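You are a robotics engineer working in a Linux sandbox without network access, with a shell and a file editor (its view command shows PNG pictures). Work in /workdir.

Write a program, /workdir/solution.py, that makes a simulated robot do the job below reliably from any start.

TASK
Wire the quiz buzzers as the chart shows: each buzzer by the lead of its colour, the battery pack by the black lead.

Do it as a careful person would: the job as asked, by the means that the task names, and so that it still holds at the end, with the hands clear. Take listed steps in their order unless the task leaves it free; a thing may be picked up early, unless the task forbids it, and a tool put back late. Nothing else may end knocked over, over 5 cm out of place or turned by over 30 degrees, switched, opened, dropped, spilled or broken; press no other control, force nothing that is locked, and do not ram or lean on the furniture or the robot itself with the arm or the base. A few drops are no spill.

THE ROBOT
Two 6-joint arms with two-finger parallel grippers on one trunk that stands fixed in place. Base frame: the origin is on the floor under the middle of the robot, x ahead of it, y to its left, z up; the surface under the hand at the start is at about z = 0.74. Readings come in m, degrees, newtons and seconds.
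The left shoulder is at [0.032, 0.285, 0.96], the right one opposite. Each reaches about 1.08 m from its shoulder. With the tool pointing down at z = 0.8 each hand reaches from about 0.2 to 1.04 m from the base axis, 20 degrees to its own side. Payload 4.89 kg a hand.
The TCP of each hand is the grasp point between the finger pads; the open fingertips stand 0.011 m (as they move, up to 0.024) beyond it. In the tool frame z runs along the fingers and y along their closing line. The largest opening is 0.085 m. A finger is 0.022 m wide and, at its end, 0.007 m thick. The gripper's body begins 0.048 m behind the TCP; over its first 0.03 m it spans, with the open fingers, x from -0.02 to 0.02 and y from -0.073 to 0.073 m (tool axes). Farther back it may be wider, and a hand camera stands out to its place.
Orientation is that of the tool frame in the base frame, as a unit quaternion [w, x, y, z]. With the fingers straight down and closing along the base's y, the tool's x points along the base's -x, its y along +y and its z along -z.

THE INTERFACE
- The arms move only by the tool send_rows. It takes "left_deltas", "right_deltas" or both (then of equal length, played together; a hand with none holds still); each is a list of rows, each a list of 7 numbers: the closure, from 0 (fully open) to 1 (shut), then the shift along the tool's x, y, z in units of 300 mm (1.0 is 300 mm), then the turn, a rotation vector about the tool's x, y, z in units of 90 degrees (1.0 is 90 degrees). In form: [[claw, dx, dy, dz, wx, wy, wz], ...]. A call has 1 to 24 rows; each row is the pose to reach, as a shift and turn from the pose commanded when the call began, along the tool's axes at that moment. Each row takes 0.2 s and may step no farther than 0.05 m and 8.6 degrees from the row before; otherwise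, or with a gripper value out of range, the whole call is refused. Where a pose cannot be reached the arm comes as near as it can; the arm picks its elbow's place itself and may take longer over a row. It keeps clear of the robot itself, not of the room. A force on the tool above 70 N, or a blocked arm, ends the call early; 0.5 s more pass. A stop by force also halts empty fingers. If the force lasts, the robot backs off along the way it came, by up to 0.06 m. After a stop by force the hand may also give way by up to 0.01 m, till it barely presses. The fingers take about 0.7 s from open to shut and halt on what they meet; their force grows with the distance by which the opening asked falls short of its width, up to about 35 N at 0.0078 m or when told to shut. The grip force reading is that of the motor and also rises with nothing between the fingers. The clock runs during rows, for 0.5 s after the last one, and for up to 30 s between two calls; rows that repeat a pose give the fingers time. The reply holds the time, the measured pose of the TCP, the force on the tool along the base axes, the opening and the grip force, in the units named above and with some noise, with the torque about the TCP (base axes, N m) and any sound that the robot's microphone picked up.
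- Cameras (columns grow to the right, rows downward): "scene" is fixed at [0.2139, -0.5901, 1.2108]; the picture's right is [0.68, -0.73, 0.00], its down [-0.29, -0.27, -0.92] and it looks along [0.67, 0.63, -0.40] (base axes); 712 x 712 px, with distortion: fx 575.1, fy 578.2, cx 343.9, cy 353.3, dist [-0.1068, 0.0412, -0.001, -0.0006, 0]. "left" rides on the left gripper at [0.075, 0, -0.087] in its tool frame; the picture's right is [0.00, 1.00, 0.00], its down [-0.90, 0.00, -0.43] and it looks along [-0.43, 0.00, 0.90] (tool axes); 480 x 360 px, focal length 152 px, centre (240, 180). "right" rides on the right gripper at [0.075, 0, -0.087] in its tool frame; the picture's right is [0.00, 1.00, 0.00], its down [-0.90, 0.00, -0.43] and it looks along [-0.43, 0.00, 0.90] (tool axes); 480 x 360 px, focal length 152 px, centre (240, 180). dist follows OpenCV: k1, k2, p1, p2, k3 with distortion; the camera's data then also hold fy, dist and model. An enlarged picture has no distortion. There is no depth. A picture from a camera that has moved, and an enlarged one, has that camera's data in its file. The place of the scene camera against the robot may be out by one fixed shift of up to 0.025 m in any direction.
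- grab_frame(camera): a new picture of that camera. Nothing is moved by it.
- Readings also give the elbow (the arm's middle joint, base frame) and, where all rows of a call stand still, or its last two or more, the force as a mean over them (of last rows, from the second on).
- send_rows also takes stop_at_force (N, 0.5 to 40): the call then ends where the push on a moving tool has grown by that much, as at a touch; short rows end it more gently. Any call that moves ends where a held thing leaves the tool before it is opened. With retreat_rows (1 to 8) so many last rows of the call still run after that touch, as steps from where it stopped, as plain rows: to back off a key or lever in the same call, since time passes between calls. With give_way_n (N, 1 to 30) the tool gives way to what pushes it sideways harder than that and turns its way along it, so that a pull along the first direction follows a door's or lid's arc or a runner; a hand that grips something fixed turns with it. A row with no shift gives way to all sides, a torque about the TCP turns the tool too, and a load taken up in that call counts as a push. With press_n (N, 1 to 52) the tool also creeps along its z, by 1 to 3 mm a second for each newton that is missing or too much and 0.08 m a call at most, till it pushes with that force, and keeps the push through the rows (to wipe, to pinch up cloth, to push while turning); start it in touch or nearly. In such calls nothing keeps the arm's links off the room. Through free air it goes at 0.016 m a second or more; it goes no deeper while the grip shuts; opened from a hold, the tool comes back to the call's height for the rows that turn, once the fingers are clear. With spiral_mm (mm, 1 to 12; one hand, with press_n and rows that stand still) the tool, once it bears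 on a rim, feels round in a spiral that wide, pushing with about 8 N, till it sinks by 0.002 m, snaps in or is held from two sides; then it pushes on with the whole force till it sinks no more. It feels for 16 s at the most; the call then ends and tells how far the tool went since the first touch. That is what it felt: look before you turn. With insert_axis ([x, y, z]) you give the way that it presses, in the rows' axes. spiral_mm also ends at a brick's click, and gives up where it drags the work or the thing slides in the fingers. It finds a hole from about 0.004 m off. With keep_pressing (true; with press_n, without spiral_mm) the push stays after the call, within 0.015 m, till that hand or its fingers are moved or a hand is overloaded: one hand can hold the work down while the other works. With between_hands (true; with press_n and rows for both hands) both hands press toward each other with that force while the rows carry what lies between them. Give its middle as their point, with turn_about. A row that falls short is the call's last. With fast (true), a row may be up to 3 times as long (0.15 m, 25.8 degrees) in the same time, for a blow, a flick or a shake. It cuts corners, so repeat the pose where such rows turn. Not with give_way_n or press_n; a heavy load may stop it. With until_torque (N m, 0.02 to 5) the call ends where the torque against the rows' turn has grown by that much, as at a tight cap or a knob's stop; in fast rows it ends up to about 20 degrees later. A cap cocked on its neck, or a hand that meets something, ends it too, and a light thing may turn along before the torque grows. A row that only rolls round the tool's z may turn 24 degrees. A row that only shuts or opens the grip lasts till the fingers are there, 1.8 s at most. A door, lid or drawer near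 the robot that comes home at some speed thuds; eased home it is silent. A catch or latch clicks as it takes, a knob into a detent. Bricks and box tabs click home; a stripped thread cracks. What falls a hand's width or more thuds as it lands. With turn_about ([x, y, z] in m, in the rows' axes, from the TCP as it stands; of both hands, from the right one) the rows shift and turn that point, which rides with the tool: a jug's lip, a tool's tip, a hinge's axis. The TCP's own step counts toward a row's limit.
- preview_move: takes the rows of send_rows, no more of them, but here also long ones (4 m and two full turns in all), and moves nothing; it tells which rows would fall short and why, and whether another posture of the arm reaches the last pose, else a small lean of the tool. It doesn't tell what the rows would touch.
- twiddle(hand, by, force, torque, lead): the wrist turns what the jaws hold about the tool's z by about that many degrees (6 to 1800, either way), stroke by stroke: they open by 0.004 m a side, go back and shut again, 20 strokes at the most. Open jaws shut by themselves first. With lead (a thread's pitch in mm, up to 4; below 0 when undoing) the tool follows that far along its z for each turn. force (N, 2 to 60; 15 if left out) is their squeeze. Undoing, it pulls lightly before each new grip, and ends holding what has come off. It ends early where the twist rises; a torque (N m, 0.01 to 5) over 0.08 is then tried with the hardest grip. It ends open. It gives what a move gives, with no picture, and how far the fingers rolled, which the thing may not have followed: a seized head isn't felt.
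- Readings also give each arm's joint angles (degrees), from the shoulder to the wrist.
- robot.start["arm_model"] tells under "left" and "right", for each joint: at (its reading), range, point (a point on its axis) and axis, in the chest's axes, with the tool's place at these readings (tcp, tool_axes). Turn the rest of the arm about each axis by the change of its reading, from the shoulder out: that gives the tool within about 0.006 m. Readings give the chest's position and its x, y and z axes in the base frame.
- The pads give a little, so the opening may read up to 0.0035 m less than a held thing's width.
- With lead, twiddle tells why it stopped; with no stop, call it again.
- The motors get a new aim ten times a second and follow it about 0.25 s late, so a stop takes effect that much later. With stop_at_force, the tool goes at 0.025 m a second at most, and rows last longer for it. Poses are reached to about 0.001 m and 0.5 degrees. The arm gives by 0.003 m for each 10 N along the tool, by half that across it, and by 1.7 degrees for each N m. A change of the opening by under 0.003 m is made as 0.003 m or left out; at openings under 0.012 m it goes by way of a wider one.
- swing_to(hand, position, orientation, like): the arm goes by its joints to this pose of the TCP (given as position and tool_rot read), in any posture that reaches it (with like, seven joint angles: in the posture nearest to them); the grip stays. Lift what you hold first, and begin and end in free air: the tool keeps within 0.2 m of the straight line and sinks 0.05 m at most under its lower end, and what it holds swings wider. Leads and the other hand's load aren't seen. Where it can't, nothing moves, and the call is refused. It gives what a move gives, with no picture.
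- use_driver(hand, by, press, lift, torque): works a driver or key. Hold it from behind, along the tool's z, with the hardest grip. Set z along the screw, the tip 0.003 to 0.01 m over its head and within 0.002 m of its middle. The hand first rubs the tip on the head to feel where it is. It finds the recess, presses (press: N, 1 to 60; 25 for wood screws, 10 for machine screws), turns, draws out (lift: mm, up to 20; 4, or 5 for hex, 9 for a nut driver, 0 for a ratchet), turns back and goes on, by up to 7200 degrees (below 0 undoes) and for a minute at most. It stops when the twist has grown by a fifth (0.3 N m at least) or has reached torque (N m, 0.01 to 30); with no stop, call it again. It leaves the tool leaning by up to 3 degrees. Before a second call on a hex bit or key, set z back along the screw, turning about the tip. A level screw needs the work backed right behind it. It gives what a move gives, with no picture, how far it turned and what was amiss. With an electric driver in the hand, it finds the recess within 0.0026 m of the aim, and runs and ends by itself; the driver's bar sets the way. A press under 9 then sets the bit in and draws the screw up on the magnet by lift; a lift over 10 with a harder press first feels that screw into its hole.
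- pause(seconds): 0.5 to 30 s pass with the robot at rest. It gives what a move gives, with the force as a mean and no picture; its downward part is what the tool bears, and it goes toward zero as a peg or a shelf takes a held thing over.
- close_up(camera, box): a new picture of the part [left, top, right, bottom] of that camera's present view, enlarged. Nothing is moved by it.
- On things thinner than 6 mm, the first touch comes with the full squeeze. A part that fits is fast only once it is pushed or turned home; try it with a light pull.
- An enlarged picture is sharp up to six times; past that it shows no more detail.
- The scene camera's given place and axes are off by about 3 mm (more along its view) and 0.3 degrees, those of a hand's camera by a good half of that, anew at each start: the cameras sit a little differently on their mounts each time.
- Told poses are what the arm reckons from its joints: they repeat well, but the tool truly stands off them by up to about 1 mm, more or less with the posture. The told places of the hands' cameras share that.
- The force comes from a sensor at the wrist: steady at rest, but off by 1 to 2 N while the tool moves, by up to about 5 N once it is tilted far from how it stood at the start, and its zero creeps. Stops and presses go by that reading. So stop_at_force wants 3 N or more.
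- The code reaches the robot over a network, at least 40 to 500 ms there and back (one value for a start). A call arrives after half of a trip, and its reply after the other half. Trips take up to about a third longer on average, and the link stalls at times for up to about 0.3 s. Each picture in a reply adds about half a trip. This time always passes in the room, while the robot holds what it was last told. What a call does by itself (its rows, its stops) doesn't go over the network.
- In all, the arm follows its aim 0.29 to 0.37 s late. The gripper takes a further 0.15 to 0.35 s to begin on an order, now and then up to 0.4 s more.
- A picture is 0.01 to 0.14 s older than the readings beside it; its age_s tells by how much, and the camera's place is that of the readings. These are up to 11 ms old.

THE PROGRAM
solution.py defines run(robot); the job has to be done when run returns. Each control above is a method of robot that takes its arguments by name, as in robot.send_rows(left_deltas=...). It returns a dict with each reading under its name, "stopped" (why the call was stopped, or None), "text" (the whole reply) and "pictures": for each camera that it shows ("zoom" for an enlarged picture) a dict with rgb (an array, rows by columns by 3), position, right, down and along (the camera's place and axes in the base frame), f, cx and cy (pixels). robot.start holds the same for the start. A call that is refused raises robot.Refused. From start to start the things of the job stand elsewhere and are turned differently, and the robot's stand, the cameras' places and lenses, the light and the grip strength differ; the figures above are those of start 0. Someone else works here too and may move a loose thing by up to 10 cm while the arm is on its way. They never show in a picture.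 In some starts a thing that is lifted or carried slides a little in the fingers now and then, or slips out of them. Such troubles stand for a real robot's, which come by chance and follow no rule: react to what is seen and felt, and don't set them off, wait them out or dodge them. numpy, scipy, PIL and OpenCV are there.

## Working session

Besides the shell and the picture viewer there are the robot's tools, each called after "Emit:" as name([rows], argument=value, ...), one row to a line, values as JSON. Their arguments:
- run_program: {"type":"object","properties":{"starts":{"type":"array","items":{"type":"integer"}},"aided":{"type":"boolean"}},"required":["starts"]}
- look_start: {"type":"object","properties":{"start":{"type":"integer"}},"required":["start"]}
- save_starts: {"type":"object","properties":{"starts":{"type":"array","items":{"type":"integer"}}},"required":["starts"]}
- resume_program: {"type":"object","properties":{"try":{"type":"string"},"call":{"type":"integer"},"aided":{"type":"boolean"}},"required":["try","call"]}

Start 0 reads:
time: 0.0
left_position: [0.5292, 0.1839, 1.1021]
left_tool_rot: [0.0, 0.0, 1.0, 0.0]
left_force: [0.0, 0.0, 0.0]
left_torque: [0.0, 0.0, 0.0]
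left_grip_width: 0.0853
left_finger_force: 0.1
left_joint angles: [11.9, 2.4, 0.0, 93.6, 96.0, 90.0, 11.9]
left_elbow: [0.0762, 0.4091, 1.385]
right_position: [0.6403, -0.2543, 1.1038]
right_tool_rot: [0.0, 0.0, 1.0, 0.0]
right_force: [0.0, 0.0, 0.0]
right_torque: [0.0, 0.0, 0.0]
right_grip_width: 0.0853
right_finger_force: 0.0
right_joint angles: [3.1, 13.3, 0.0, 80.8, 94.1, 90.0, 3.1]
right_elbow: [0.157, -0.4079, 1.3739]
chest position: [0.0001, 0.0001, 0.9601]
chest axes: [[1.0, -0.0002, 0.0], [0.0002, 1.0, 0.0], [0.0, 0.0, 1.0]]
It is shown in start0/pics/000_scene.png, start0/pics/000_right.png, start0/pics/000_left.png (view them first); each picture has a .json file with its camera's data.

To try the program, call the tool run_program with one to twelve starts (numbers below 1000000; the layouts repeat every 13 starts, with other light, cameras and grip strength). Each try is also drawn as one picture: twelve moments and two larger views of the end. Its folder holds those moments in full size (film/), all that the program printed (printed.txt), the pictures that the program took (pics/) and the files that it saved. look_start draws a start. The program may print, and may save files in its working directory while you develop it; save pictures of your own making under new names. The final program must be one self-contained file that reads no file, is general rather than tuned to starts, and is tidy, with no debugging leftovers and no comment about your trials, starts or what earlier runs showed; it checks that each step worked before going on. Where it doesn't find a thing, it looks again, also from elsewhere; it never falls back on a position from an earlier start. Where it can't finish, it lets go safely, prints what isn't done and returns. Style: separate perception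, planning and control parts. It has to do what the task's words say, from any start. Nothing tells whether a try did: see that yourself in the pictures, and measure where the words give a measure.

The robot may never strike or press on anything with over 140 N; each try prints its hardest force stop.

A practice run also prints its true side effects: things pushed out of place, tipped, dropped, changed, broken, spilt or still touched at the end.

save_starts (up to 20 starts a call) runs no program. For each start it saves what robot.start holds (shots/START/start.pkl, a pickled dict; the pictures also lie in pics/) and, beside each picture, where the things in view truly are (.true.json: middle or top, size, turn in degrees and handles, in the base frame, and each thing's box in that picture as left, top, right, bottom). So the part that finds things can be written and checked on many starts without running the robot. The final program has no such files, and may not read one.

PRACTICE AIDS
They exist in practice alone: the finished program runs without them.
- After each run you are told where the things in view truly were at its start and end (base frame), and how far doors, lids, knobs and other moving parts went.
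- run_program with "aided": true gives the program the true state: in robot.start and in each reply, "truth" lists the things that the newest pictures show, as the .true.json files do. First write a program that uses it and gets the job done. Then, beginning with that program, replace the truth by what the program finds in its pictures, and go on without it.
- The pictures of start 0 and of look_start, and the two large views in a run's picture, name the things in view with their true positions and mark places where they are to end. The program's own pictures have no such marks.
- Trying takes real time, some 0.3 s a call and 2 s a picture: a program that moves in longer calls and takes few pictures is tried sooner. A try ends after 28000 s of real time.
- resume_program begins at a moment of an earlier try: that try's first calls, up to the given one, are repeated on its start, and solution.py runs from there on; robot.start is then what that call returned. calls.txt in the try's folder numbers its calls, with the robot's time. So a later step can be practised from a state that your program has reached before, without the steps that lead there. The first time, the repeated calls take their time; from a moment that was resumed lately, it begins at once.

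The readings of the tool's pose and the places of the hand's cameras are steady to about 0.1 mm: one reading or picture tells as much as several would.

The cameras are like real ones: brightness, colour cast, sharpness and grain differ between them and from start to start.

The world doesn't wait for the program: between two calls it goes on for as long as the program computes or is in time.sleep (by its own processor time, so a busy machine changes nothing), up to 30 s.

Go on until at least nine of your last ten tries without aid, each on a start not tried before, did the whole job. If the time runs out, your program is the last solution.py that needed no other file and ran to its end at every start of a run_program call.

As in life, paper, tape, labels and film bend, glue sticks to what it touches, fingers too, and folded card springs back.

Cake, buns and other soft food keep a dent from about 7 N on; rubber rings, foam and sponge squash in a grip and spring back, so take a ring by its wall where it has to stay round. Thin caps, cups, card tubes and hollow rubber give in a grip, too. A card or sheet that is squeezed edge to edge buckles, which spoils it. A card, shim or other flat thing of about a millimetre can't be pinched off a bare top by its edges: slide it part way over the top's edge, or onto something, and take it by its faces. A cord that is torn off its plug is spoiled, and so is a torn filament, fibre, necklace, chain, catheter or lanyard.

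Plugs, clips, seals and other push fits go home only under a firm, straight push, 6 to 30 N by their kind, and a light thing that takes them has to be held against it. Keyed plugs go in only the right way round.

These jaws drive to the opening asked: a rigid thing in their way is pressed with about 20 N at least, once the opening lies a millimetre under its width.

```bash
cd /workdir; ls -laR . | head -50; for f in start0/pics/*.json; do echo $f; cat $f; echo; done; nproc; free -g; python3 -V; pip list 2>/dev/null
```

```text
.:
total 16
drwxr-xr-x  4 agent agent 4096 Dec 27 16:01 .
drwxr-xr-x 22 root  root  4096 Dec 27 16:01 ..
drwxr-xr-x  2 agent agent 4096 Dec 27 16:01 pics
drwxr-xr-x  3 agent agent 4096 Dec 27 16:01 start0

./pics:
total 8
drwxr-xr-x 2 agent agent 4096 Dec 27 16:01 .
drwxr-xr-x 4 agent agent 4096 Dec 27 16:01 ..

./start0:
total 12
drwxr-xr-x 3 agent agent 4096 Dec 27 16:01 .
drwxr-xr-x 4 agent agent 4096 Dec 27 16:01 ..
drwxr-xr-x 2 agent agent 4096 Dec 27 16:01 pics

./start0/pics:
total 1264
drwxr-xr-x 2 agent agent   4096 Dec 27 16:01 .
drwxr-xr-x 3 agent agent   4096 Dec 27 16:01 ..
-rw-r--r-- 1 agent agent    195 Jan  1  1970 000_left.json
-rw-r--r-- 1 agent agent 253334 Jan  1  1970 000_left.png
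-rw-r--r-- 1 agent agent    196 Jan  1  1970 000_right.json
-rw-r--r-- 1 agent agent 222857 Jan  1  1970 000_right.png
-rw-r--r-- 1 agent agent    276 Jan  1  1970 000_scene.json
-rw-r--r-- 1 agent agent 790753 Jan  1  1970 000_scene.png
start0/pics/000_left.json
{"position": [0.4546, 0.1847, 1.1897], "right": [0.0009, 1.0, 0.0011], "down": [0.9027, -0.0012, 0.4303], "along": [0.4303, 0.0006, -0.9027], "f": 152.3, "cx": 240.0, "cy": 180.0, "age_s": 0.018}
start0/pics/000_right.json
{"position": [0.5655, -0.2519, 1.1898], "right": [0.0006, 1.0, 0.0011], "down": [0.9025, -0.0011, 0.4307], "along": [0.4307, 0.0008, -0.9025], "f": 152.3, "cx": 240.0, "cy": 180.0, "age_s": 0.038}
start0/pics/000_scene.json
{"position": [0.2139, -0.5901, 1.2108], "right": [0.6833, -0.7301, 0.0], "down": [-0.2913, -0.2726, -0.917], "along": [0.6695, 0.6266, -0.399], "f": 575.1, "cx": 343.9, "cy": 353.3, "fy": 578.2, "dist": [-0.1068, 0.0412, -0.001, -0.0006, 0], "model": "radial", "age_s": 0.027}
2
               total        used        free      shared  buff/cache   available
Mem:               3           0           3           0           0           3
Swap:              0           0           0
Python 3.13.15
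```

View /workdir/start0/pics/000_scene.png

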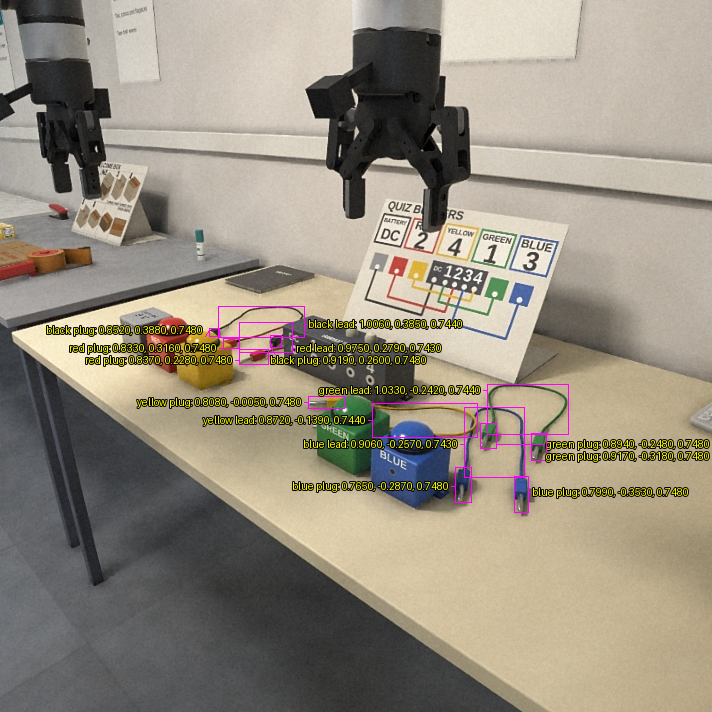

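View /workdir/start0/pics/000_right.png

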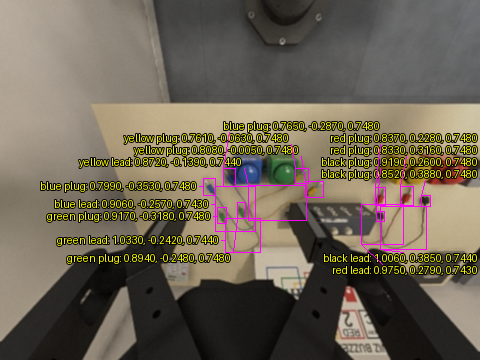

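View /workdir/start0/pics/000_left.png

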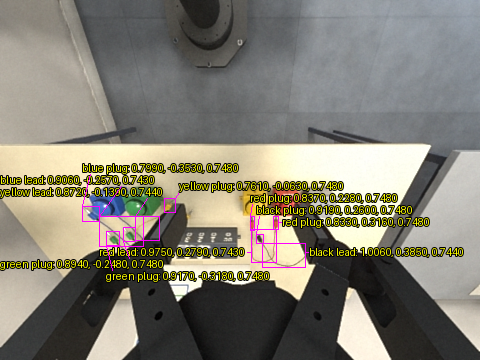

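Emit:
save_starts(starts=[0,1,2,3,4,5,6,7,8,9,10,11,12])

```text
shots/0: start.pkl, pics/000_scene.true.json, pics/000_right.true.json, pics/000_left.true.json
shots/1: start.pkl, pics/000_scene.true.json, pics/000_right.true.json, pics/000_left.true.json
shots/2: start.pkl, pics/000_scene.true.json, pics/000_right.true.json, pics/000_left.true.json
shots/3: start.pkl, pics/000_scene.true.json, pics/000_right.true.json, pics/000_left.true.json
shots/4: start.pkl, pics/000_scene.true.json, pics/000_right.true.json, pics/000_left.true.json
shots/5: start.pkl, pics/000_scene.true.json, pics/000_right.true.json, pics/000_left.true.json
shots/6: start.pkl, pics/000_scene.true.json, pics/000_right.true.json, pics/000_left.true.json
shots/7: start.pkl, pics/000_scene.true.json, pics/000_right.true.json, pics/000_left.true.json
shots/8: start.pkl, pics/000_scene.true.json, pics/000_right.true.json, pics/000_left.true.json
shots/9: start.pkl, pics/000_scene.true.json, pics/000_right.true.json, pics/000_left.true.json
shots/10: start.pkl, pics/000_scene.true.json, pics/000_right.true.json, pics/000_left.true.json
shots/11: start.pkl, pics/000_scene.true.json, pics/000_right.true.json, pics/000_left.true.json
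shots/12: start.pkl, pics/000_scene.true.json, pics/000_right.true.json, pics/000_left.true.json
```

```bash
cd /workdir; python3 -c "
import numpy, scipy, PIL, cv2
print(numpy.__version__, scipy.__version__, PIL.__version__, cv2.__version__)
"; python3 -c "import matplotlib" ; python3 -c "import sklearn"; python3 -c "import torch"; fc-list | head; which gcc g++ cc
```

```text
2.3.5 1.16.1 12.3.0 4.12.0Traceback (most recent call last):
  File "<string>", line 1, in <module>
    import matplotlib
ModuleNotFoundError: No module named 'matplotlib'
Traceback (most recent call last):
  File "<string>", line 1, in <module>
    import sklearn
ModuleNotFoundError: No module named 'sklearn'
Traceback (most recent call last):
  File "<string>", line 1, in <module>
    import torch
ModuleNotFoundError: No module named 'torch'
bash: fc-list: command not found
which: no gcc in (/usr/local/sbin:/usr/local/bin:/usr/sbin:/usr/bin:/sbin:/bin)
which: no g++ in (/usr/local/sbin:/usr/local/bin:/usr/sbin:/usr/bin:/sbin:/bin)
which: no cc in (/usr/local/sbin:/usr/local/bin:/usr/sbin:/usr/bin:/sbin:/bin)
```

```bash
cd /workdir; ls shots/0/pics; cat shots/0/pics/000_scene.true.json; echo; cat shots/0/pics/000_left.true.json; python3 -c "
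import pickle
d=pickle.load(open('shots/0/start.pkl','rb'))
for k,v in d.items():
    if k=='pictures':
        for c,p in v.items(): print(c,{a:(b if a!='rgb' else b.shape) for a,b in p.items()})
    else: print(k,repr(v))
"
```

```text
000_left.json
000_left.png
000_left.true.json
000_right.json
000_right.png
000_right.true.json
000_scene.json
000_scene.png
000_scene.true.json
{"time_s": 0.0, "things": [{"name": "black lead", "centre": [1.006, 0.385, 0.744], "corners": [[1.088, 0.379, 0.743], [1.026, 0.463, 0.742], [0.872, 0.398, 0.748], [0.939, 0.27, 0.748]], "top_z": 0.748, "box": [218, 306, 304, 337]}, {"name": "black plug", "centre": [0.852, 0.388, 0.748], "size": [0.016, 0.016, 0.05], "yaw": 117.0, "tilt": 90, "foot_top_z": [0.74, 0.756], "box": [209, 328, 219, 336]}, {"name": "black plug", "centre": [0.919, 0.26, 0.748], "size": [0.016, 0.016, 0.05], "yaw": 116.0, "tilt": 90, "foot_top_z": [0.74, 0.756], "box": [270, 335, 281, 347]}, {"name": "red lead", "centre": [0.975, 0.279, 0.743], "corners": [[1.053, 0.249, 0.742], [1.046, 0.318, 0.742], [0.866, 0.318, 0.748], [0.87, 0.23, 0.748]], "top_z": 0.748, "box": [239, 322, 292, 352]}, {"name": "red plug", "centre": [0.833, 0.316, 0.748], "size": [0.016, 0.016, 0.07], "yaw": 93.0, "tilt": 90, "foot_top_z": [0.74, 0.756], "box": [223, 338, 239, 348]}, {"name": "red plug", "centre": [0.837, 0.228, 0.748], "size": [0.016, 0.016, 0.07], "yaw": 93.0, "tilt": 90, "foot_top_z": [0.74, 0.756], "box": [239, 349, 268, 364]}, {"name": "yellow lead", "centre": [0.872, -0.139, 0.744], "corners": [[0.938, -0.184, 0.744], [0.833, -0.026, 0.748], [0.787, -0.084, 0.748], [0.893, -0.22, 0.746]], "top_z": 0.748, "box": [372, 403, 477, 437]}, {"name": "yellow plug", "centre": [0.808, -0.005, 0.748], "size": [0.016, 0.016, 0.07], "yaw":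 51.0, "tilt": 90, "foot_top_z": [0.74, 0.756], "box": [308, 396, 344, 408]}, {"name": "yellow plug", "centre": [0.761, -0.063, 0.748], "size": [0.016, 0.016, 0.07], "yaw": 51.0, "tilt": 90, "foot_top_z": [0.74, 0.756]}, {"name": "green lead", "centre": [1.033, -0.242, 0.744], "corners": [[1.107, -0.272, 0.742], [1.066, -0.177, 0.742], [0.926, -0.238, 0.748], [0.948, -0.308, 0.748]], "top_z": 0.748, "box": [487, 384, 568, 434]}, {"name": "green plug", "centre": [0.894, -0.248, 0.748], "size": [0.016, 0.016, 0.07], "yaw": 108.0, "tilt": 90, "foot_top_z": [0.74, 0.756], "box": [480, 423, 496, 448]}, {"name": "green plug", "centre": [0.917, -0.318, 0.748], "size": [0.016, 0.016, 0.07], "yaw": 108.0, "tilt": 90, "foot_top_z": [0.74, 0.756], "box": [531, 433, 546, 460]}, {"name": "blue lead", "centre": [0.906, -0.257, 0.743], "corners": [[0.992, -0.242, 0.742], [0.969, -0.196, 0.742], [0.795, -0.272, 0.748], [0.828, -0.338, 0.748]], "top_z": 0.748, "box": [464, 407, 524, 477]}, {"name": "blue plug", "centre": [0.765, -0.287, 0.748], "size": [0.016, 0.016, 0.07], "yaw": 117.0, "tilt": 90, "foot_top_z": [0.74, 0.756], "box": [455, 467, 471, 502]}, {"name": "blue plug", "centre": [0.799, -0.353, 0.748], "size": [0.016, 0.016, 0.07], "yaw": 117.0, "tilt": 90, "foot_top_z": [0.74, 0.756], "box": [514, 476, 528, 512]}]}
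{"time_s": 0.0, "things": [{"name": "black lead", "centre": [1.006, 0.385, 0.744], "corners": [[1.088, 0.379, 0.743], [1.026, 0.463, 0.742], [0.872, 0.398, 0.748], [0.939, 0.27, 0.748]], "top_z": 0.748, "box": [262, 243, 305, 267]}, {"name": "black plug", "centre": [0.852, 0.388, 0.748], "size": [0.016, 0.016, 0.05], "yaw": 117.0, "tilt": 90, "foot_top_z": [0.74, 0.756]}, {"name": "black plug", "centre": [0.919, 0.26, 0.748], "size": [0.016, 0.016, 0.05], "yaw": 116.0, "tilt": 90, "foot_top_z": [0.74, 0.756], "box": [256, 234, 263, 243]}, {"name": "red lead", "centre": [0.975, 0.279, 0.743], "corners": [[1.053, 0.249, 0.742], [1.046, 0.318, 0.742], [0.866, 0.318, 0.748], [0.87, 0.23, 0.748]], "top_z": 0.748, "box": [251, 229, 276, 262]}, {"name": "red plug", "centre": [0.833, 0.316, 0.748], "size": [0.016, 0.016, 0.07], "yaw": 93.0, "tilt": 90, "foot_top_z": [0.74, 0.756], "box": [273, 216, 278, 229]}, {"name": "red plug", "centre": [0.837, 0.228, 0.748], "size": [0.016, 0.016, 0.07], "yaw": 93.0, "tilt": 90, "foot_top_z": [0.74, 0.756], "box": [250, 216, 254, 230]}, {"name": "yellow lead", "centre": [0.872, -0.139, 0.744], "corners": [[0.938, -0.184, 0.744], [0.833, -0.026, 0.748], [0.787, -0.084, 0.748], [0.893, -0.22, 0.746]], "top_z": 0.748, "box": [135, 216, 159, 240]}, {"name": "yellow plug", "centre": [0.808, -0.005, 0.748], "size": [0.016, 0.016, 0.07], "yaw": 51.0, "tilt": 90, "foot_top_z": [0.74, 0.756]}, {"name": "yellow plug", "centre": [0.761, -0.063, 0.748], "size": [0.016, 0.016, 0.07], "yaw": 51.0, "tilt": 90, "foot_top_z": [0.74, 0.756], "box": [164, 198, 175, 212]}, {"name": "green lead", "centre": [1.033, -0.242, 0.744], "corners": [[1.107, -0.272, 0.742], [1.066, -0.177, 0.742], [0.926, -0.238, 0.748], [0.948, -0.308, 0.748]], "top_z": 0.748}, {"name":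 "green plug", "centre": [0.894, -0.248, 0.748], "size": [0.016, 0.016, 0.07], "yaw": 108.0, "tilt": 90, "foot_top_z": [0.74, 0.756], "box": [123, 227, 135, 241]}, {"name": "green plug", "centre": [0.917, -0.318, 0.748], "size": [0.016, 0.016, 0.07], "yaw": 108.0, "tilt": 90, "foot_top_z": [0.74, 0.756], "box": [106, 231, 119, 245]}, {"name": "blue lead", "centre": [0.906, -0.257, 0.743], "corners": [[0.992, -0.242, 0.742], [0.969, -0.196, 0.742], [0.795, -0.272, 0.748], [0.828, -0.338, 0.748]], "top_z": 0.748, "box": [99, 216, 143, 246]}, {"name": "blue plug", "centre": [0.765, -0.287, 0.748], "size": [0.016, 0.016, 0.07], "yaw": 117.0, "tilt": 90, "foot_top_z": [0.74, 0.756]}, {"name": "blue plug", "centre": [0.799, -0.353, 0.748], "size": [0.016, 0.016, 0.07], "yaw": 117.0, "tilt": 90, "foot_top_z": [0.74, 0.756], "box": [82, 206, 99, 221]}]}stopped None
text 'time: 0.0\nleft_position: [0.5292, 0.1839, 1.1021]\nleft_tool_rot: [0.0, 0.0, 1.0, 0.0]\nleft_force: [0.0, 0.0, 0.0]\nleft_torque: [0.0, 0.0, 0.0]\nleft_grip_width: 0.0853\nleft_finger_force: 0.1\nleft_joint angles: [11.9, 2.4, 0.0, 93.6, 96.0, 90.0, 11.9]\nleft_elbow: [0.0762, 0.4091, 1.385]\nright_position: [0.6403, -0.2543, 1.1038]\nright_tool_rot: [0.0, 0.0, 1.0, 0.0]\nright_force: [0.0, 0.0, 0.0]\nright_torque: [0.0, 0.0, 0.0]\nright_grip_width: 0.0853\nright_finger_force: 0.0\nright_joint angles: [3.1, 13.3, 0.0, 80.8, 94.1, 90.0, 3.1]\nright_elbow: [0.157, -0.4079, 1.3739]\nchest position: [0.0001, 0.0001, 0.9601]\nchest axes: [[1.0, -0.0002, 0.0], [0.0002, 1.0, 0.0], [0.0, 0.0, 1.0]]'
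time 0.0
left_position [0.5292, 0.1839, 1.1021]
left_tool_rot [0.0, 0.0, 1.0, 0.0]
left_force [0.0, 0.0, 0.0]
left_torque [0.0, 0.0, 0.0]
left_grip_width 0.0853
left_finger_force 0.1
left_joint angles [11.9, 2.4, 0.0, 93.6, 96.0, 90.0, 11.9]
left_elbow [0.0762, 0.4091, 1.385]
right_position [0.6403, -0.2543, 1.1038]
right_tool_rot [0.0, 0.0, 1.0, 0.0]
right_force [0.0, 0.0, 0.0]
right_torque [0.0, 0.0, 0.0]
right_grip_width 0.0853
right_finger_force 0.0
right_joint angles [3.1, 13.3, 0.0, 80.8, 94.1, 90.0, 3.1]
right_elbow [0.157, -0.4079, 1.3739]
chest position [0.0001, 0.0001, 0.9601]
chest axes [[1.0, -0.0002, 0.0], [0.0002, 1.0, 0.0], [0.0, 0.0, 1.0]]
scene {'position': array([ 0.2139, -0.5901,  1.2108]), 'right': array([ 0.6833, -0.7301,  0.    ]), 'down': array([-0.2913, -0.2726, -0.917 ]), 'along': array([ 0.6695,  0.6266, -0.399 ]), 'f': 575.1, 'cx': 343.9, 'cy': 353.3, 'fy': 578.2, 'dist': array([-0.1068,  0.0412, -0.001 , -0.0006,  0.    ]), 'model': 'radial', 'age_s': 0.027, 'rgb': (712, 712, 3)}
right {'position': array([ 0.5655, -0.2519,  1.1898]), 'right': array([6.0e-04, 1.0e+00, 1.1e-03]), 'down': array([ 0.9025, -0.0011,  0.4307]), 'along': array([ 4.307e-01,  8.000e-04, -9.025e-01]), 'f': 152.3, 'cx': 240.0, 'cy': 180.0, 'age_s': 0.038, 'rgb': (360, 480, 3)}
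left {'position': array([0.4546, 0.1847, 1.1897]), 'right': array([9.0e-04, 1.0e+00, 1.1e-03]), 'down': array([ 0.9027, -0.0012,  0.4303]), 'along': array([ 4.303e-01,  6.000e-04, -9.027e-01]), 'f': 152.3, 'cx': 240.0, 'cy': 180.0, 'age_s': 0.018, 'rgb': (360, 480, 3)}
arm_model {'left': {'at': [11.9, 2.41, 0.0, 93.55, 95.97, 89.98, 11.88], 'range': [[-170.0, 170.0], [-95.0, 112.0], [0.0, 0.0], [2.0, 164.0], [-66.0, 273.0], [-170.0, 170.0], [-175.0, 175.0]], 'point': [[0.06, 0.42, 0.0], [0.0316, 0.285, 0.0], [0.0316, 0.285, 0.0], [0.076, 0.4095, 0.4246], [0.4576, 0.3291, 0.3839], [0.4314, 0.2048, 0.3839], [0.5292, 0.1842, 0.2839]], 'axis': [[0.0, 0.0, -1.0], [0.2062, 0.9785, 0.0], [0.0, 0.0, 0.0], [0.2062, 0.9785, 0.0], [-0.2062, -0.9785, 0.0], [0.9785, -0.2062, 0.0001], [0.0, 0.0004, 1.0]], 'slides': [False, False, False, False, False, False, False], 'tcp': [0.5292, 0.1841, 0.1419], 'tool_axes': [[-1.0, 0.0004, 0.0], [0.0004, 1.0, -0.0004], [0.0, -0.0004, -1.0]]}, 'right': {'at': [3.14, 13.28, 0.0, 80.78, 94.09, 90.02, 3.15], 'range': [[-170.0, 170.0], [-95.0, 112.0], [0.0, 0.0], [2.0, 164.0], [-66.0, 273.0], [-170.0, 170.0], [-175.0, 175.0]], 'point': [[0.06, -0.42, 0.0], [0.0524, -0.2822, 0.0], [0.0524, -0.2822, 0.0], [0.1571, -0.4077, 0.4136], [0.5475, -0.3863, 0.3858], [0.5406, -0.2595, 0.3858], [0.6405, -0.254, 0.2859]], 'axis': [[0.0, 0.0, 1.0], [-0.0547, 0.9985, 0.0], [0.0, 0.0, 0.0], [-0.0547, 0.9985, 0.0], [0.0547, -0.9985, 0.0], [-0.9985, -0.0547, -0.0004], [0.0004, -0.0003, -1.0]], 'slides': [False, False, False, False, False, False, False], 'tcp': [0.6405, -0.254, 0.1438], 'tool_axes': [[-1.0, 0.0001, -0.0004], [0.0001, 1.0, -0.0003], [0.0004, -0.0003, -1.0]]}}
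```

View /workdir/shots/0/pics/000_scene.png

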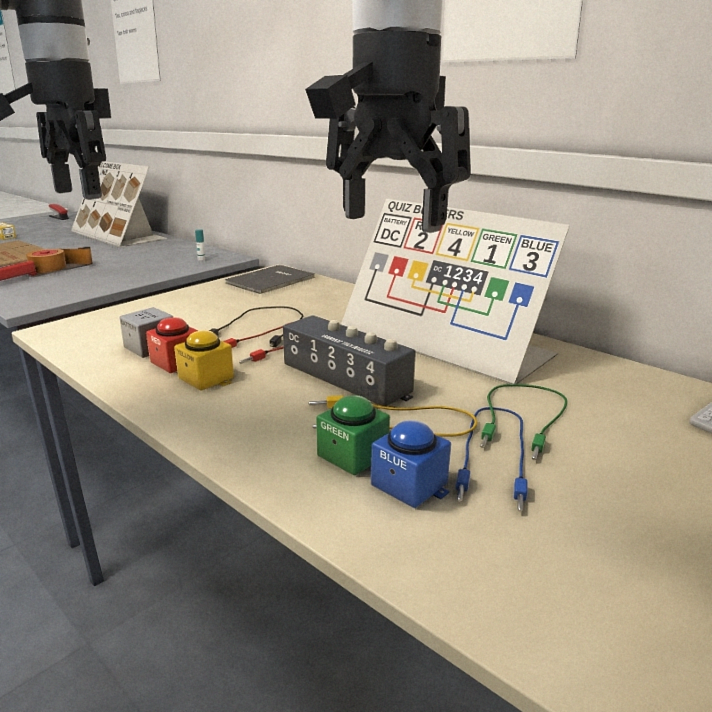

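```bash
cd /workdir; mkdir -p tmp; python3 -c "
from PIL import Image
for g,ids in enumerate([(1,2,3,4),(5,6,7,8),(9,10,11,12)]):
    im=Image.new('RGB',(1424,1424))
    for k,i in enumerate(ids):
        a=Image.open(f'shots/{i}/pics/000_scene.png'); print(i,a.size)
        im.paste(a,((k%2)*712,(k//2)*712))
    im.save(f'tmp/m{g}.png')
"
```

```text
1 (712, 712)
2 (712, 712)
3 (712, 712)
4 (712, 712)
5 (712, 712)
6 (712, 712)
7 (712, 712)
8 (712, 712)
9 (712, 712)
10 (712, 712)
11 (712, 712)
12 (712, 712)
```

View /workdir/tmp/m0.png

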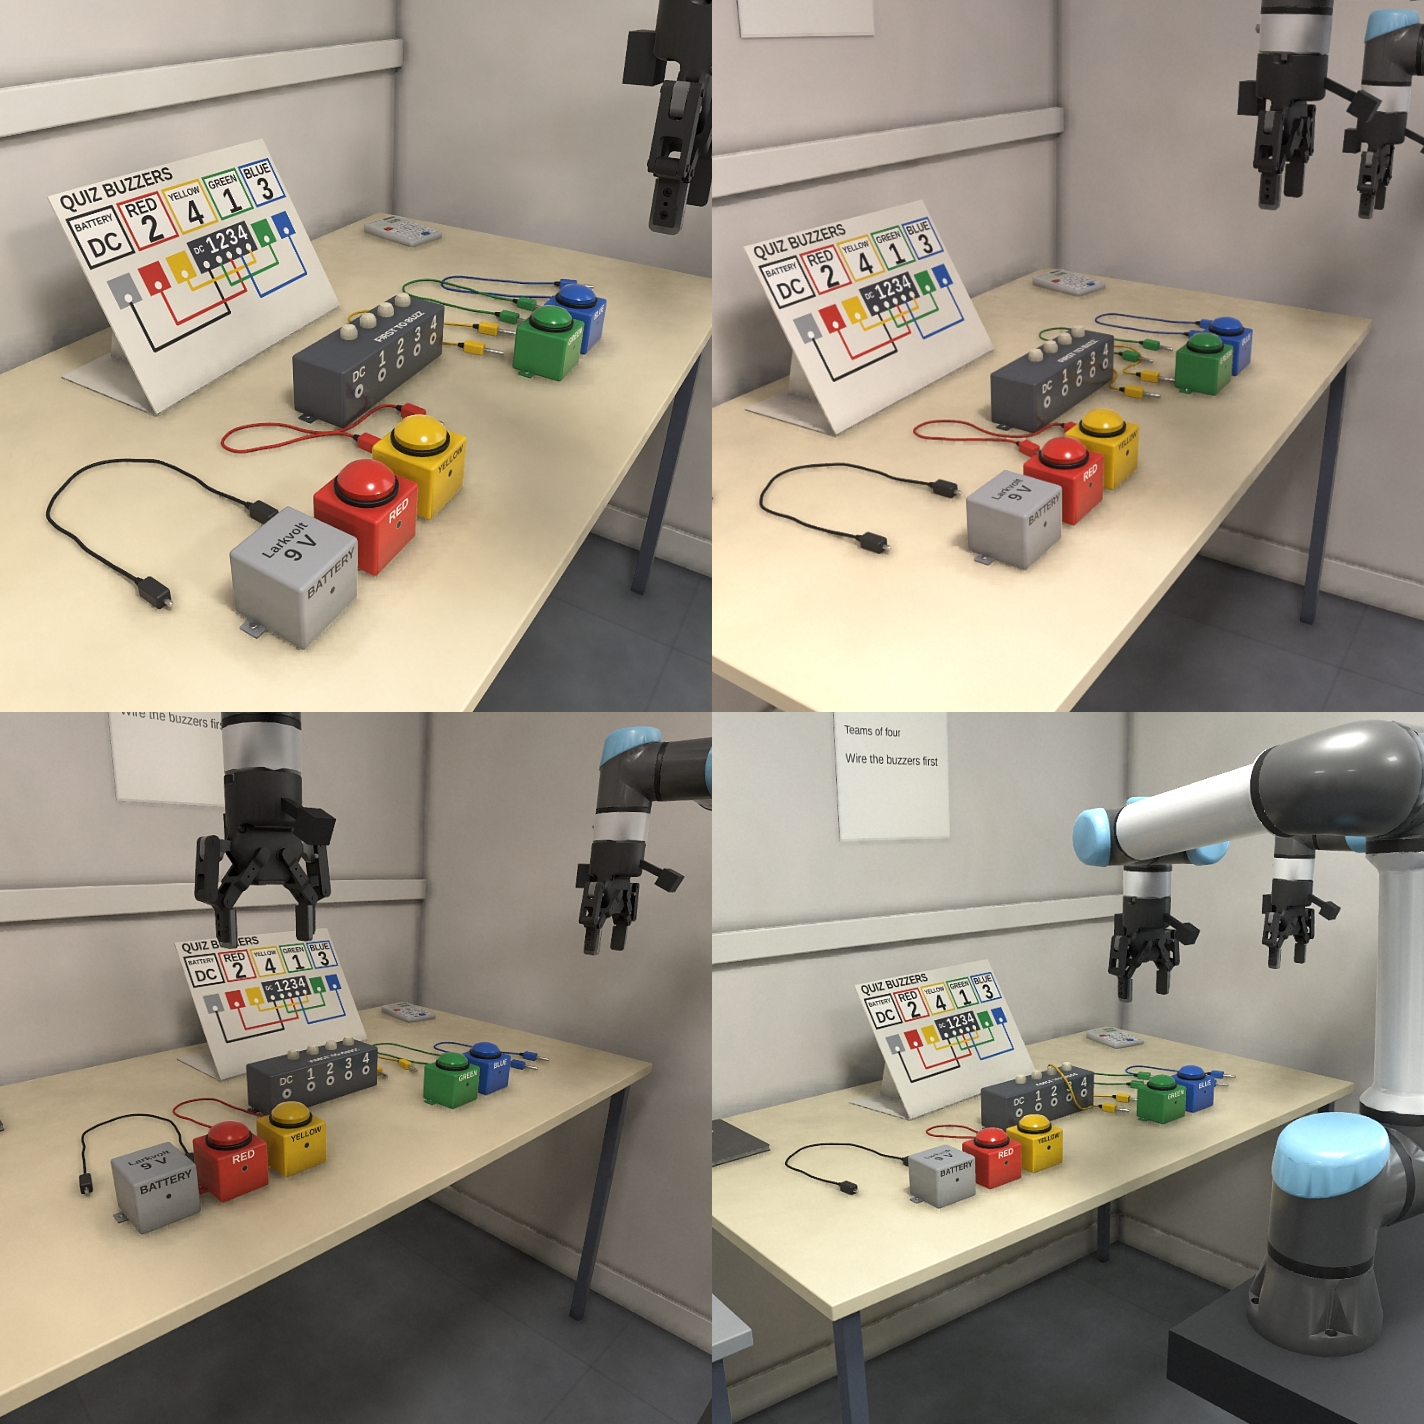

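View /workdir/tmp/m1.png

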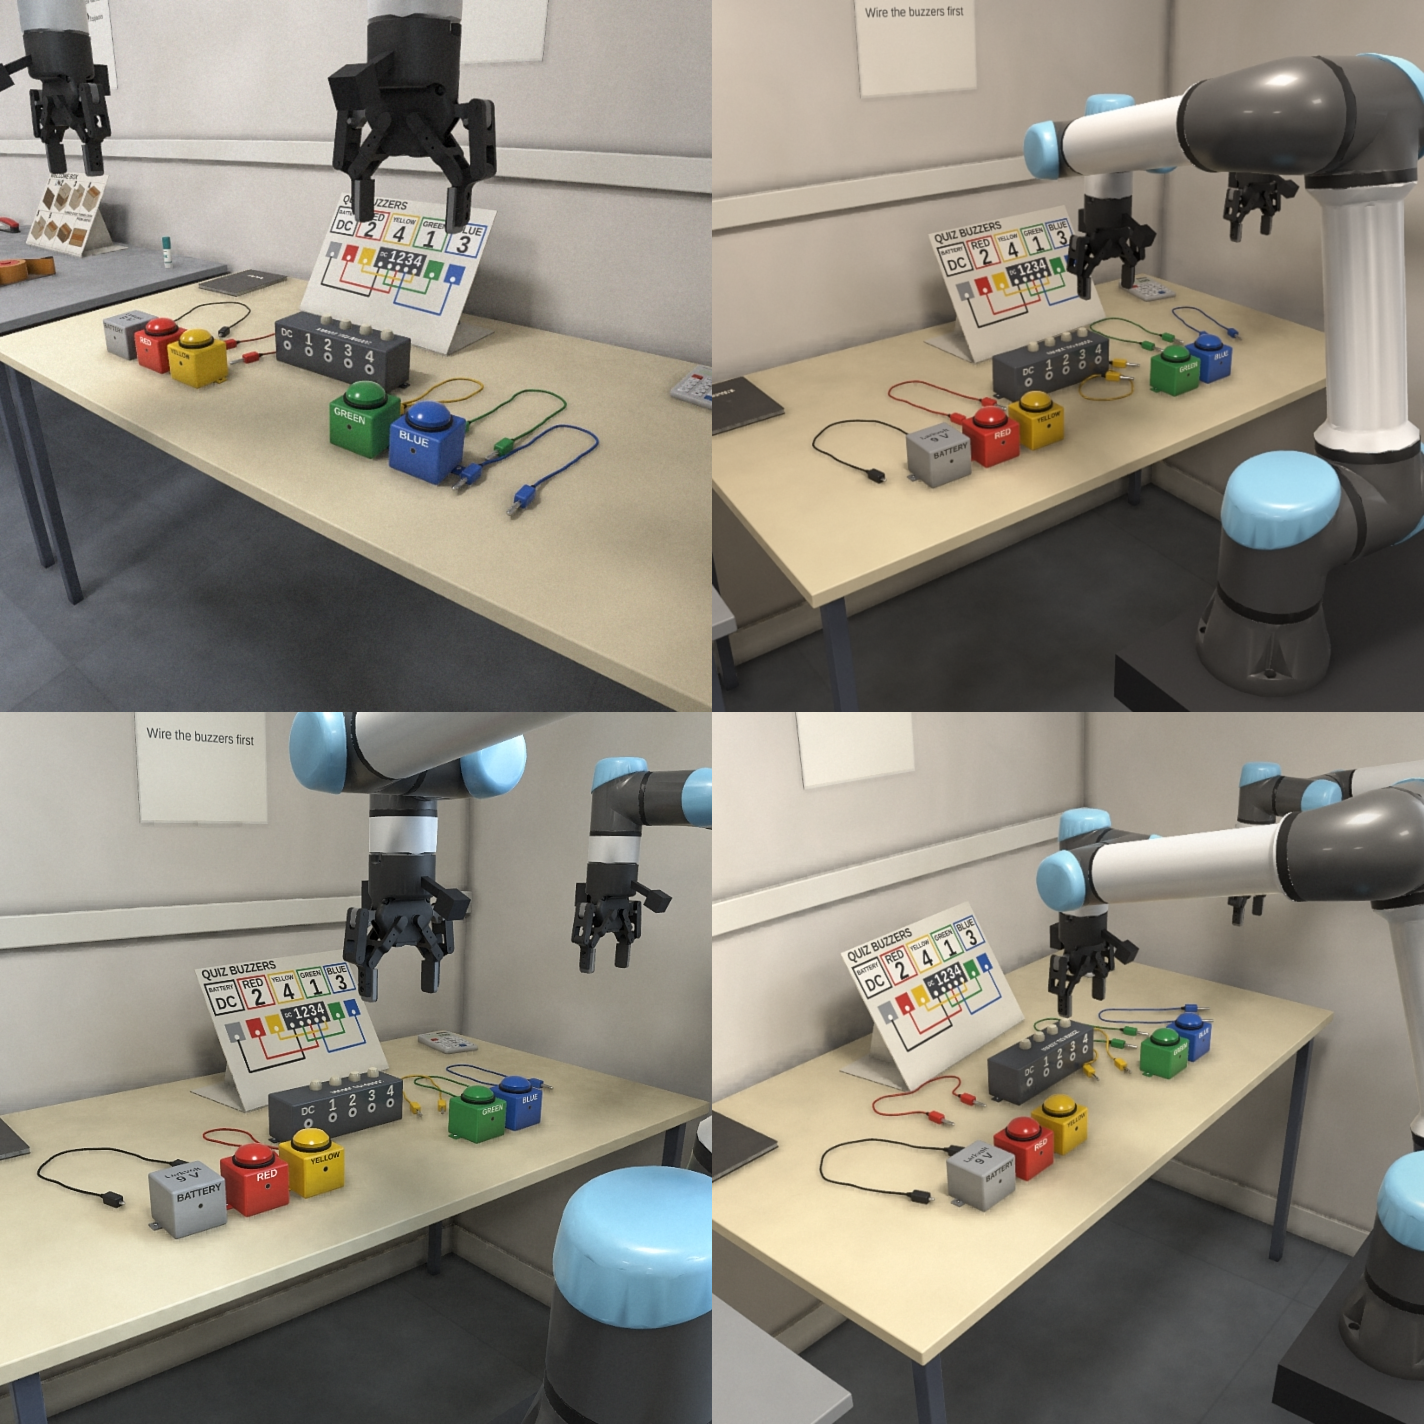

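View /workdir/tmp/m2.png

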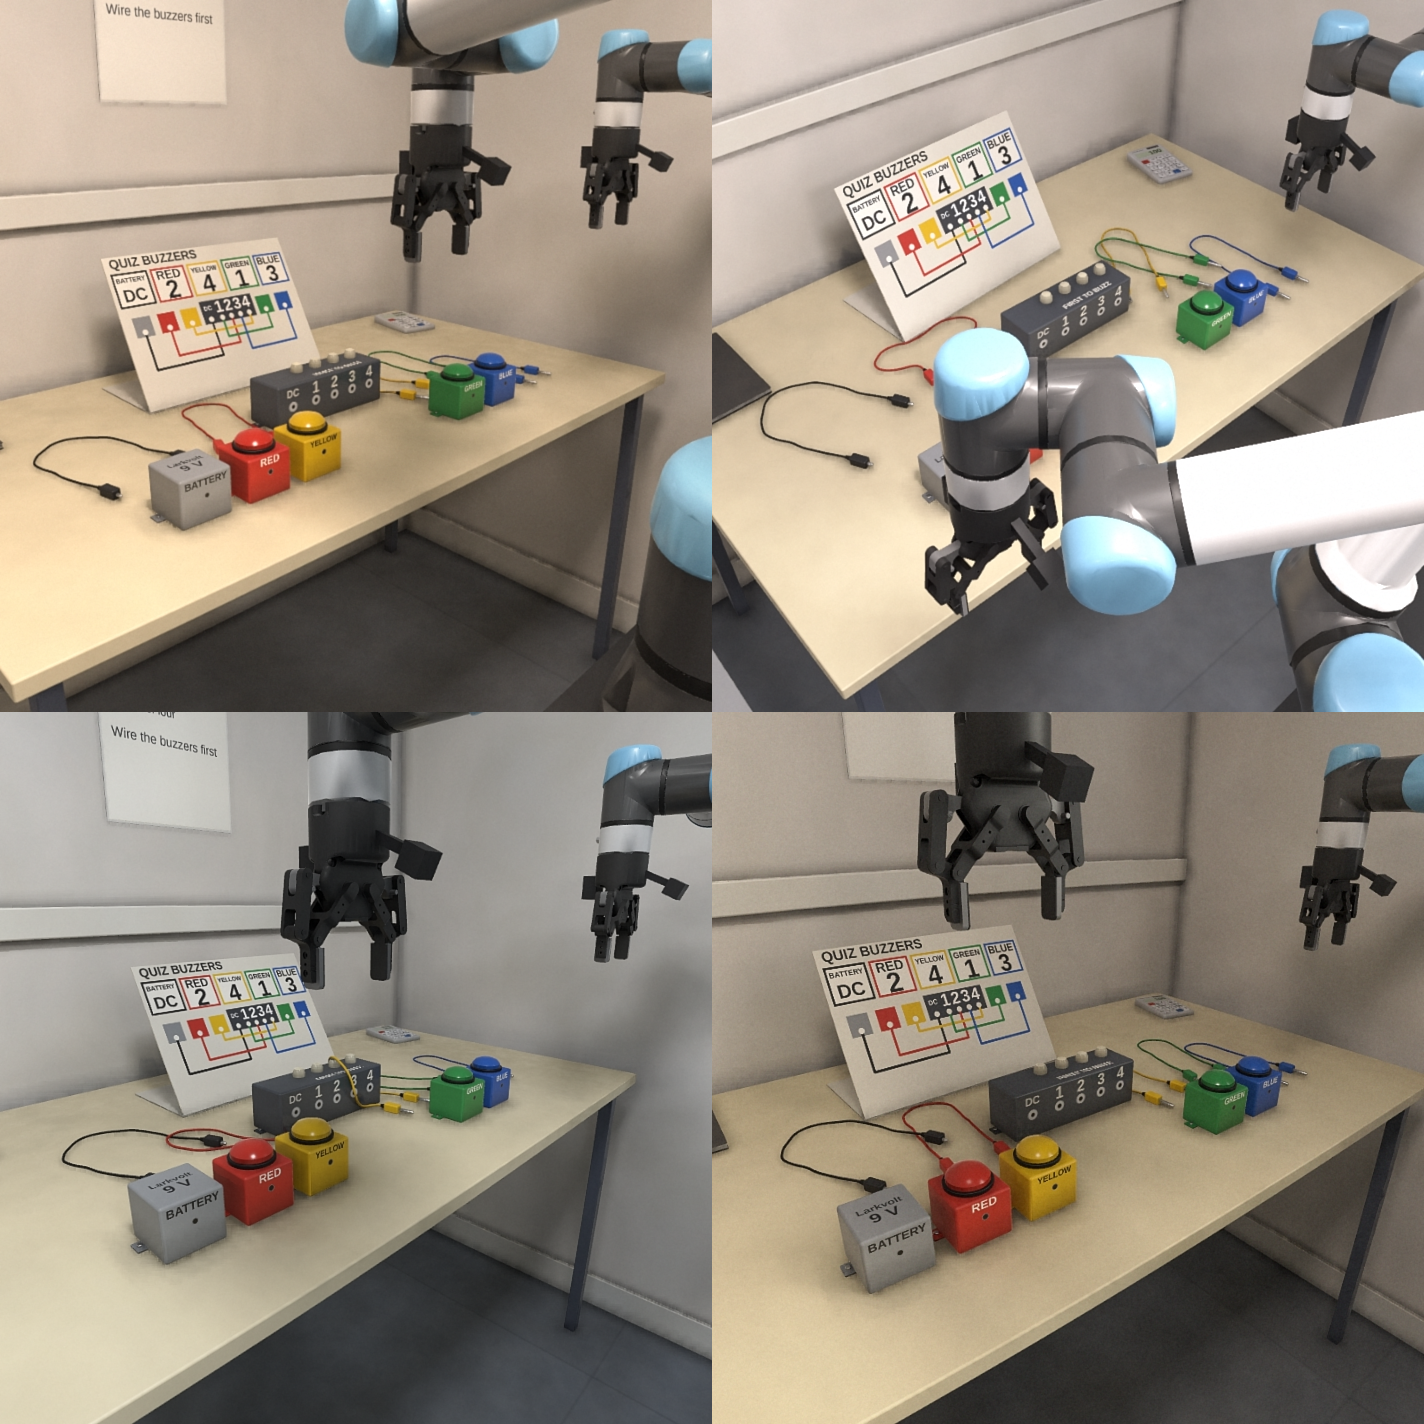

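```bash
cd /workdir; cat > tmp/truth.py <<'E'
import json,pickle,numpy as np
for i in range(13):
    d=pickle.load(open(f'shots/{i}/start.pkl','rb'))
    print('==',i,d['left_position'],d['right_position'],d['chest position'],d['pictures']['scene']['position'], d['pictures']['left']['f'],d['pictures']['left']['rgb'].shape, d['left_tool_rot'])
    seen={}
    for c in ('scene','left','right'):
        t=json.load(open(f'shots/{i}/pics/000_{c}.true.json'))
        for th in t['things']:
            seen[(th['name'],tuple(th['centre']))]=th
    s=''
    for k in sorted(seen):
        th=seen[k]
        if 'plug' in th['name']: s+=f" {th['name'][:3]}({th['centre'][0]:.3f},{th['centre'][1]:.3f},{th['centre'][2]:.3f} y{th.get('yaw')} t{th.get('tilt')})"
        elif 'lead' not in th['name']: print(th)
    print(s)
E
python3 tmp/truth.py
```

```text
== 0 [0.5292, 0.1839, 1.1021] [0.6403, -0.2543, 1.1038] [0.0001, 0.0001, 0.9601] [ 0.2139 -0.5901  1.2108] 152.3 (360, 480, 3) [0.0, 0.0, 1.0, 0.0]
 bla(0.852,0.388,0.748 y117.0 t90) bla(0.919,0.260,0.748 y116.0 t90) blu(0.765,-0.287,0.748 y117.0 t90) blu(0.799,-0.353,0.748 y117.0 t90) gre(0.894,-0.248,0.748 y108.0 t90) gre(0.917,-0.318,0.748 y108.0 t90) red(0.833,0.316,0.748 y93.0 t90) red(0.837,0.228,0.748 y93.0 t90) yel(0.761,-0.063,0.748 y51.0 t90) yel(0.808,-0.005,0.748 y51.0 t90)
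== 1 [0.5157, 0.2197, 1.0888] [0.5187, -0.2141, 1.0408] [0.0, 0.0, 0.9599] [0.3975 0.8224 1.2602] 152.3 (360, 480, 3) [-0.001, 0.0, 1.0, -0.001]
 bla(0.832,0.361,0.748 y87.0 t90) bla(0.838,0.505,0.748 y87.0 t90) blu(0.776,-0.369,0.748 y102.0 t90) blu(0.800,-0.440,0.748 y110.0 t90) gre(0.824,-0.308,0.748 y87.0 t90) gre(0.825,-0.242,0.748 y89.0 t90) red(0.799,0.103,0.748 y87.0 t90) red(0.804,0.191,0.748 y87.0 t90) yel(0.822,-0.111,0.748 y100.0 t90) yel(0.834,-0.184,0.748 y99.0 t90)
== 2 [0.528, 0.1867, 1.1249] [0.5171, -0.2922, 1.0343] [-0.0001, -0.0001, 0.9601] [0.2491 1.1582 1.3032] 152.3 (360, 480, 3) [0.0, 0.0, 1.0, 0.0]
 bla(0.863,0.526,0.748 y93.0 t90) bla(0.871,0.383,0.748 y93.0 t90) blu(0.814,-0.341,0.748 y95.0 t90) blu(0.820,-0.414,0.748 y95.0 t90) gre(0.865,-0.246,0.748 y86.0 t90) gre(0.871,-0.172,0.748 y86.0 t90) red(0.807,0.149,0.748 y75.0 t90) red(0.830,0.234,0.748 y75.0 t90) yel(0.795,-0.030,0.748 y95.0 t90) yel(0.801,-0.103,0.748 y95.0 t90)
== 3 [0.621, 0.3222, 1.0814] [0.5145, -0.2227, 1.0392] [0.0001, -0.0, 0.96] [0.1258 0.6427 1.1571] 152.3 (360, 480, 3) [0.0, 0.002, 1.0, 0.002]
 bla(0.805,0.353,0.748 y76.0 t90) bla(0.840,0.493,0.748 y76.0 t90) blu(0.732,-0.381,0.748 y102.0 t90) blu(0.747,-0.454,0.748 y102.0 t90) gre(0.829,-0.239,0.748 y97.0 t90) gre(0.838,-0.313,0.748 y97.0 t90) red(0.801,0.261,0.748 y91.0 t90) red(0.803,0.173,0.748 y91.0 t90) yel(0.893,-0.190,0.748 y78.0 t90) yel(0.908,-0.117,0.748 y78.0 t90)
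== 4 [0.5353, 0.1657, 1.0724] [0.5122, -0.2279, 1.0824] [0.0001, -0.0, 0.9599] [-0.352   1.2329  1.3618] 152.3 (360, 480, 3) [0.0, 0.001, 1.0, 0.0]
 bla(0.848,0.542,0.748 y98.0 t90) bla(0.868,0.399,0.748 y98.0 t90) blu(0.773,-0.381,0.748 y112.0 t90) blu(0.800,-0.450,0.748 y112.0 t90) gre(0.882,-0.251,0.748 y118.0 t90) gre(0.916,-0.316,0.748 y118.0 t90) red(0.794,0.128,0.748 y83.0 t90) red(0.805,0.216,0.748 y83.0 t90) yel(0.816,-0.082,0.748 y108.0 t90) yel(0.839,-0.153,0.748 y108.0 t90)
== 5 [0.5286, 0.1862, 1.1169] [0.5819, -0.2708, 1.0882] [-0.0001, 0.0, 0.96] [ 0.1462 -0.5273  1.1773] 152.3 (360, 480, 3) [0.0, 0.0, 1.0, 0.0]
 bla(0.838,0.487,0.748 y116.0 t90) bla(0.900,0.358,0.748 y116.0 t90) blu(0.716,-0.367,0.748 y86.0 t90) blu(0.722,-0.293,0.748 y86.0 t90) gre(0.809,-0.301,0.748 y81.0 t90) gre(0.819,-0.227,0.748 y82.0 t90) red(0.825,0.212,0.748 y76.0 t90) red(0.846,0.297,0.748 y76.0 t90) yel(0.809,-0.119,0.748 y74.0 t90)
== 6 [0.5931, 0.1868, 1.0513] [0.6597, -0.2566, 1.059] [0.0002, 0.0001, 0.9601] [-0.4053  1.0949  1.4919] 152.3 (360, 480, 3) [-0.001, 0.0, 1.0, 0.0]
 bla(0.776,0.531,0.748 y102.0 t90) bla(0.806,0.390,0.748 y102.0 t90) blu(0.835,-0.449,0.748 y67.0 t90) blu(0.864,-0.381,0.748 y67.0 t90) gre(0.903,-0.239,0.748 y96.0 t90) gre(0.911,-0.313,0.748 y96.0 t90) red(0.861,0.303,0.748 y103.0 t90) red(0.881,0.218,0.748 y103.0 t90) yel(0.826,-0.063,0.748 y127.0 t90) yel(0.870,-0.122,0.748 y127.0 t90)
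== 7 [0.4979, 0.2563, 1.0821] [0.5275, -0.1887, 1.0682] [-0.0001, 0.0001, 0.9601] [-0.1688  0.8342  1.2505] 152.3 (360, 480, 3) [0.001, 0.0, 1.0, 0.0]
 bla(0.843,0.503,0.748 y111.0 t90) bla(0.895,0.369,0.748 y111.0 t90) blu(0.835,-0.440,0.748 y90.0 t90) blu(0.835,-0.366,0.748 y90.0 t90) gre(0.808,-0.243,0.748 y89.0 t90) gre(0.818,-0.313,0.748 y87.0 t90) red(0.805,0.149,0.748 y77.0 t90) red(0.825,0.235,0.748 y77.0 t90) yel(0.855,-0.167,0.748 y48.0 t90) yel(0.875,-0.118,0.748 y63.0 t90)
== 8 [0.6733, 0.2403, 1.0251] [0.6506, -0.3096, 1.0418] [0.0001, 0.0001, 0.9601] [-0.0831  1.3029  1.5742] 152.3 (360, 480, 3) [0.0, 0.0, 1.0, 0.0]
 bla(0.794,0.511,0.748 y109.0 t90) bla(0.841,0.375,0.748 y109.0 t90) blu(0.783,-0.383,0.748 y125.0 t90) blu(0.826,-0.443,0.748 y125.0 t90) gre(0.853,-0.166,0.748 y102.0 t90) gre(0.868,-0.238,0.748 y102.0 t90) red(0.943,0.310,0.748 y90.0 t90) red(0.944,0.222,0.748 y90.0 t90) yel(0.794,-0.078,0.748 y62.0 t90) yel(0.828,-0.012,0.748 y61.0 t90)
== 9 [0.5301, 0.1815, 1.0899] [0.5353, -0.2778, 1.0942] [-0.0, 0.0001, 0.9598] [-0.0764  0.9192  1.2429] 152.3 (360, 480, 3) [0.0, 0.001, 1.0, 0.0]
 bla(0.844,0.497,0.748 y104.0 t90) bla(0.878,0.357,0.748 y104.0 t90) blu(0.734,-0.353,0.748 y99.0 t90) blu(0.745,-0.426,0.748 y99.0 t90) gre(0.859,-0.315,0.748 y88.0 t90) gre(0.862,-0.241,0.748 y88.0 t90) red(0.831,0.213,0.748 y70.0 t90) red(0.862,0.295,0.748 y70.0 t90) yel(0.823,-0.119,0.748 y108.0 t90) yel(0.845,-0.190,0.748 y108.0 t90)
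== 10 [0.3953, 0.6099, 1.0277] [0.6327, -0.2419, 1.0354] [-0.0, 0.0001, 0.9599] [-0.0326  0.9025  1.7837] 152.3 (360, 480, 3) [-0.001, 0.001, 1.0, 0.0]
 bla(0.870,0.522,0.748 y119.0 t90) bla(0.941,0.397,0.748 y119.0 t90) blu(0.712,-0.328,0.748 y97.0 t90) blu(0.721,-0.402,0.748 y97.0 t90) gre(0.838,-0.235,0.748 y112.0 t90) gre(0.871,-0.303,0.748 y110.0 t90) red(0.946,0.324,0.748 y84.0 t90) yel(0.869,-0.173,0.748 y60.0 t89) yel(0.906,-0.108,0.748 y60.0 t90)
== 11 [0.5826, 0.3041, 1.0442] [0.5111, -0.2299, 1.0415] [-0.0, -0.0002, 0.9601] [0.2105 0.6812 1.1244] 152.3 (360, 480, 3) [0.001, 0.0, 1.0, 0.0]
 bla(0.866,0.400,0.748 y114.0 t90) bla(0.924,0.268,0.748 y114.0 t90) blu(0.784,-0.403,0.748 y82.0 t90) blu(0.794,-0.329,0.748 y82.0 t90) gre(0.807,-0.206,0.748 y116.0 t90) gre(0.839,-0.272,0.748 y116.0 t90) red(0.799,0.163,0.748 y70.0 t90) red(0.829,0.246,0.748 y70.0 t90) yel(0.807,-0.055,0.748 y100.0 t90) yel(0.820,-0.128,0.748 y100.0 t90)
== 12 [0.6342, 0.3207, 1.1261] [0.6996, -0.354, 1.0236] [0.0, -0.0, 0.9601] [0.2169 0.5797 1.2063] 152.3 (360, 480, 3) [0.0, 0.0, 1.0, 0.0]
 bla(0.872,0.398,0.748 y120.0 t90) bla(0.945,0.274,0.748 y120.0 t90) blu(0.757,-0.349,0.748 y93.0 t90) blu(0.761,-0.423,0.748 y93.0 t90) gre(0.838,-0.300,0.748 y76.0 t90) gre(0.855,-0.228,0.748 y76.0 t90) red(0.840,0.209,0.748 y86.0 t90) red(0.846,0.297,0.748 y87.0 t90) yel(0.829,-0.103,0.748 y96.0 t90) yel(0.836,-0.176,0.748 y96.0 t90)
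```

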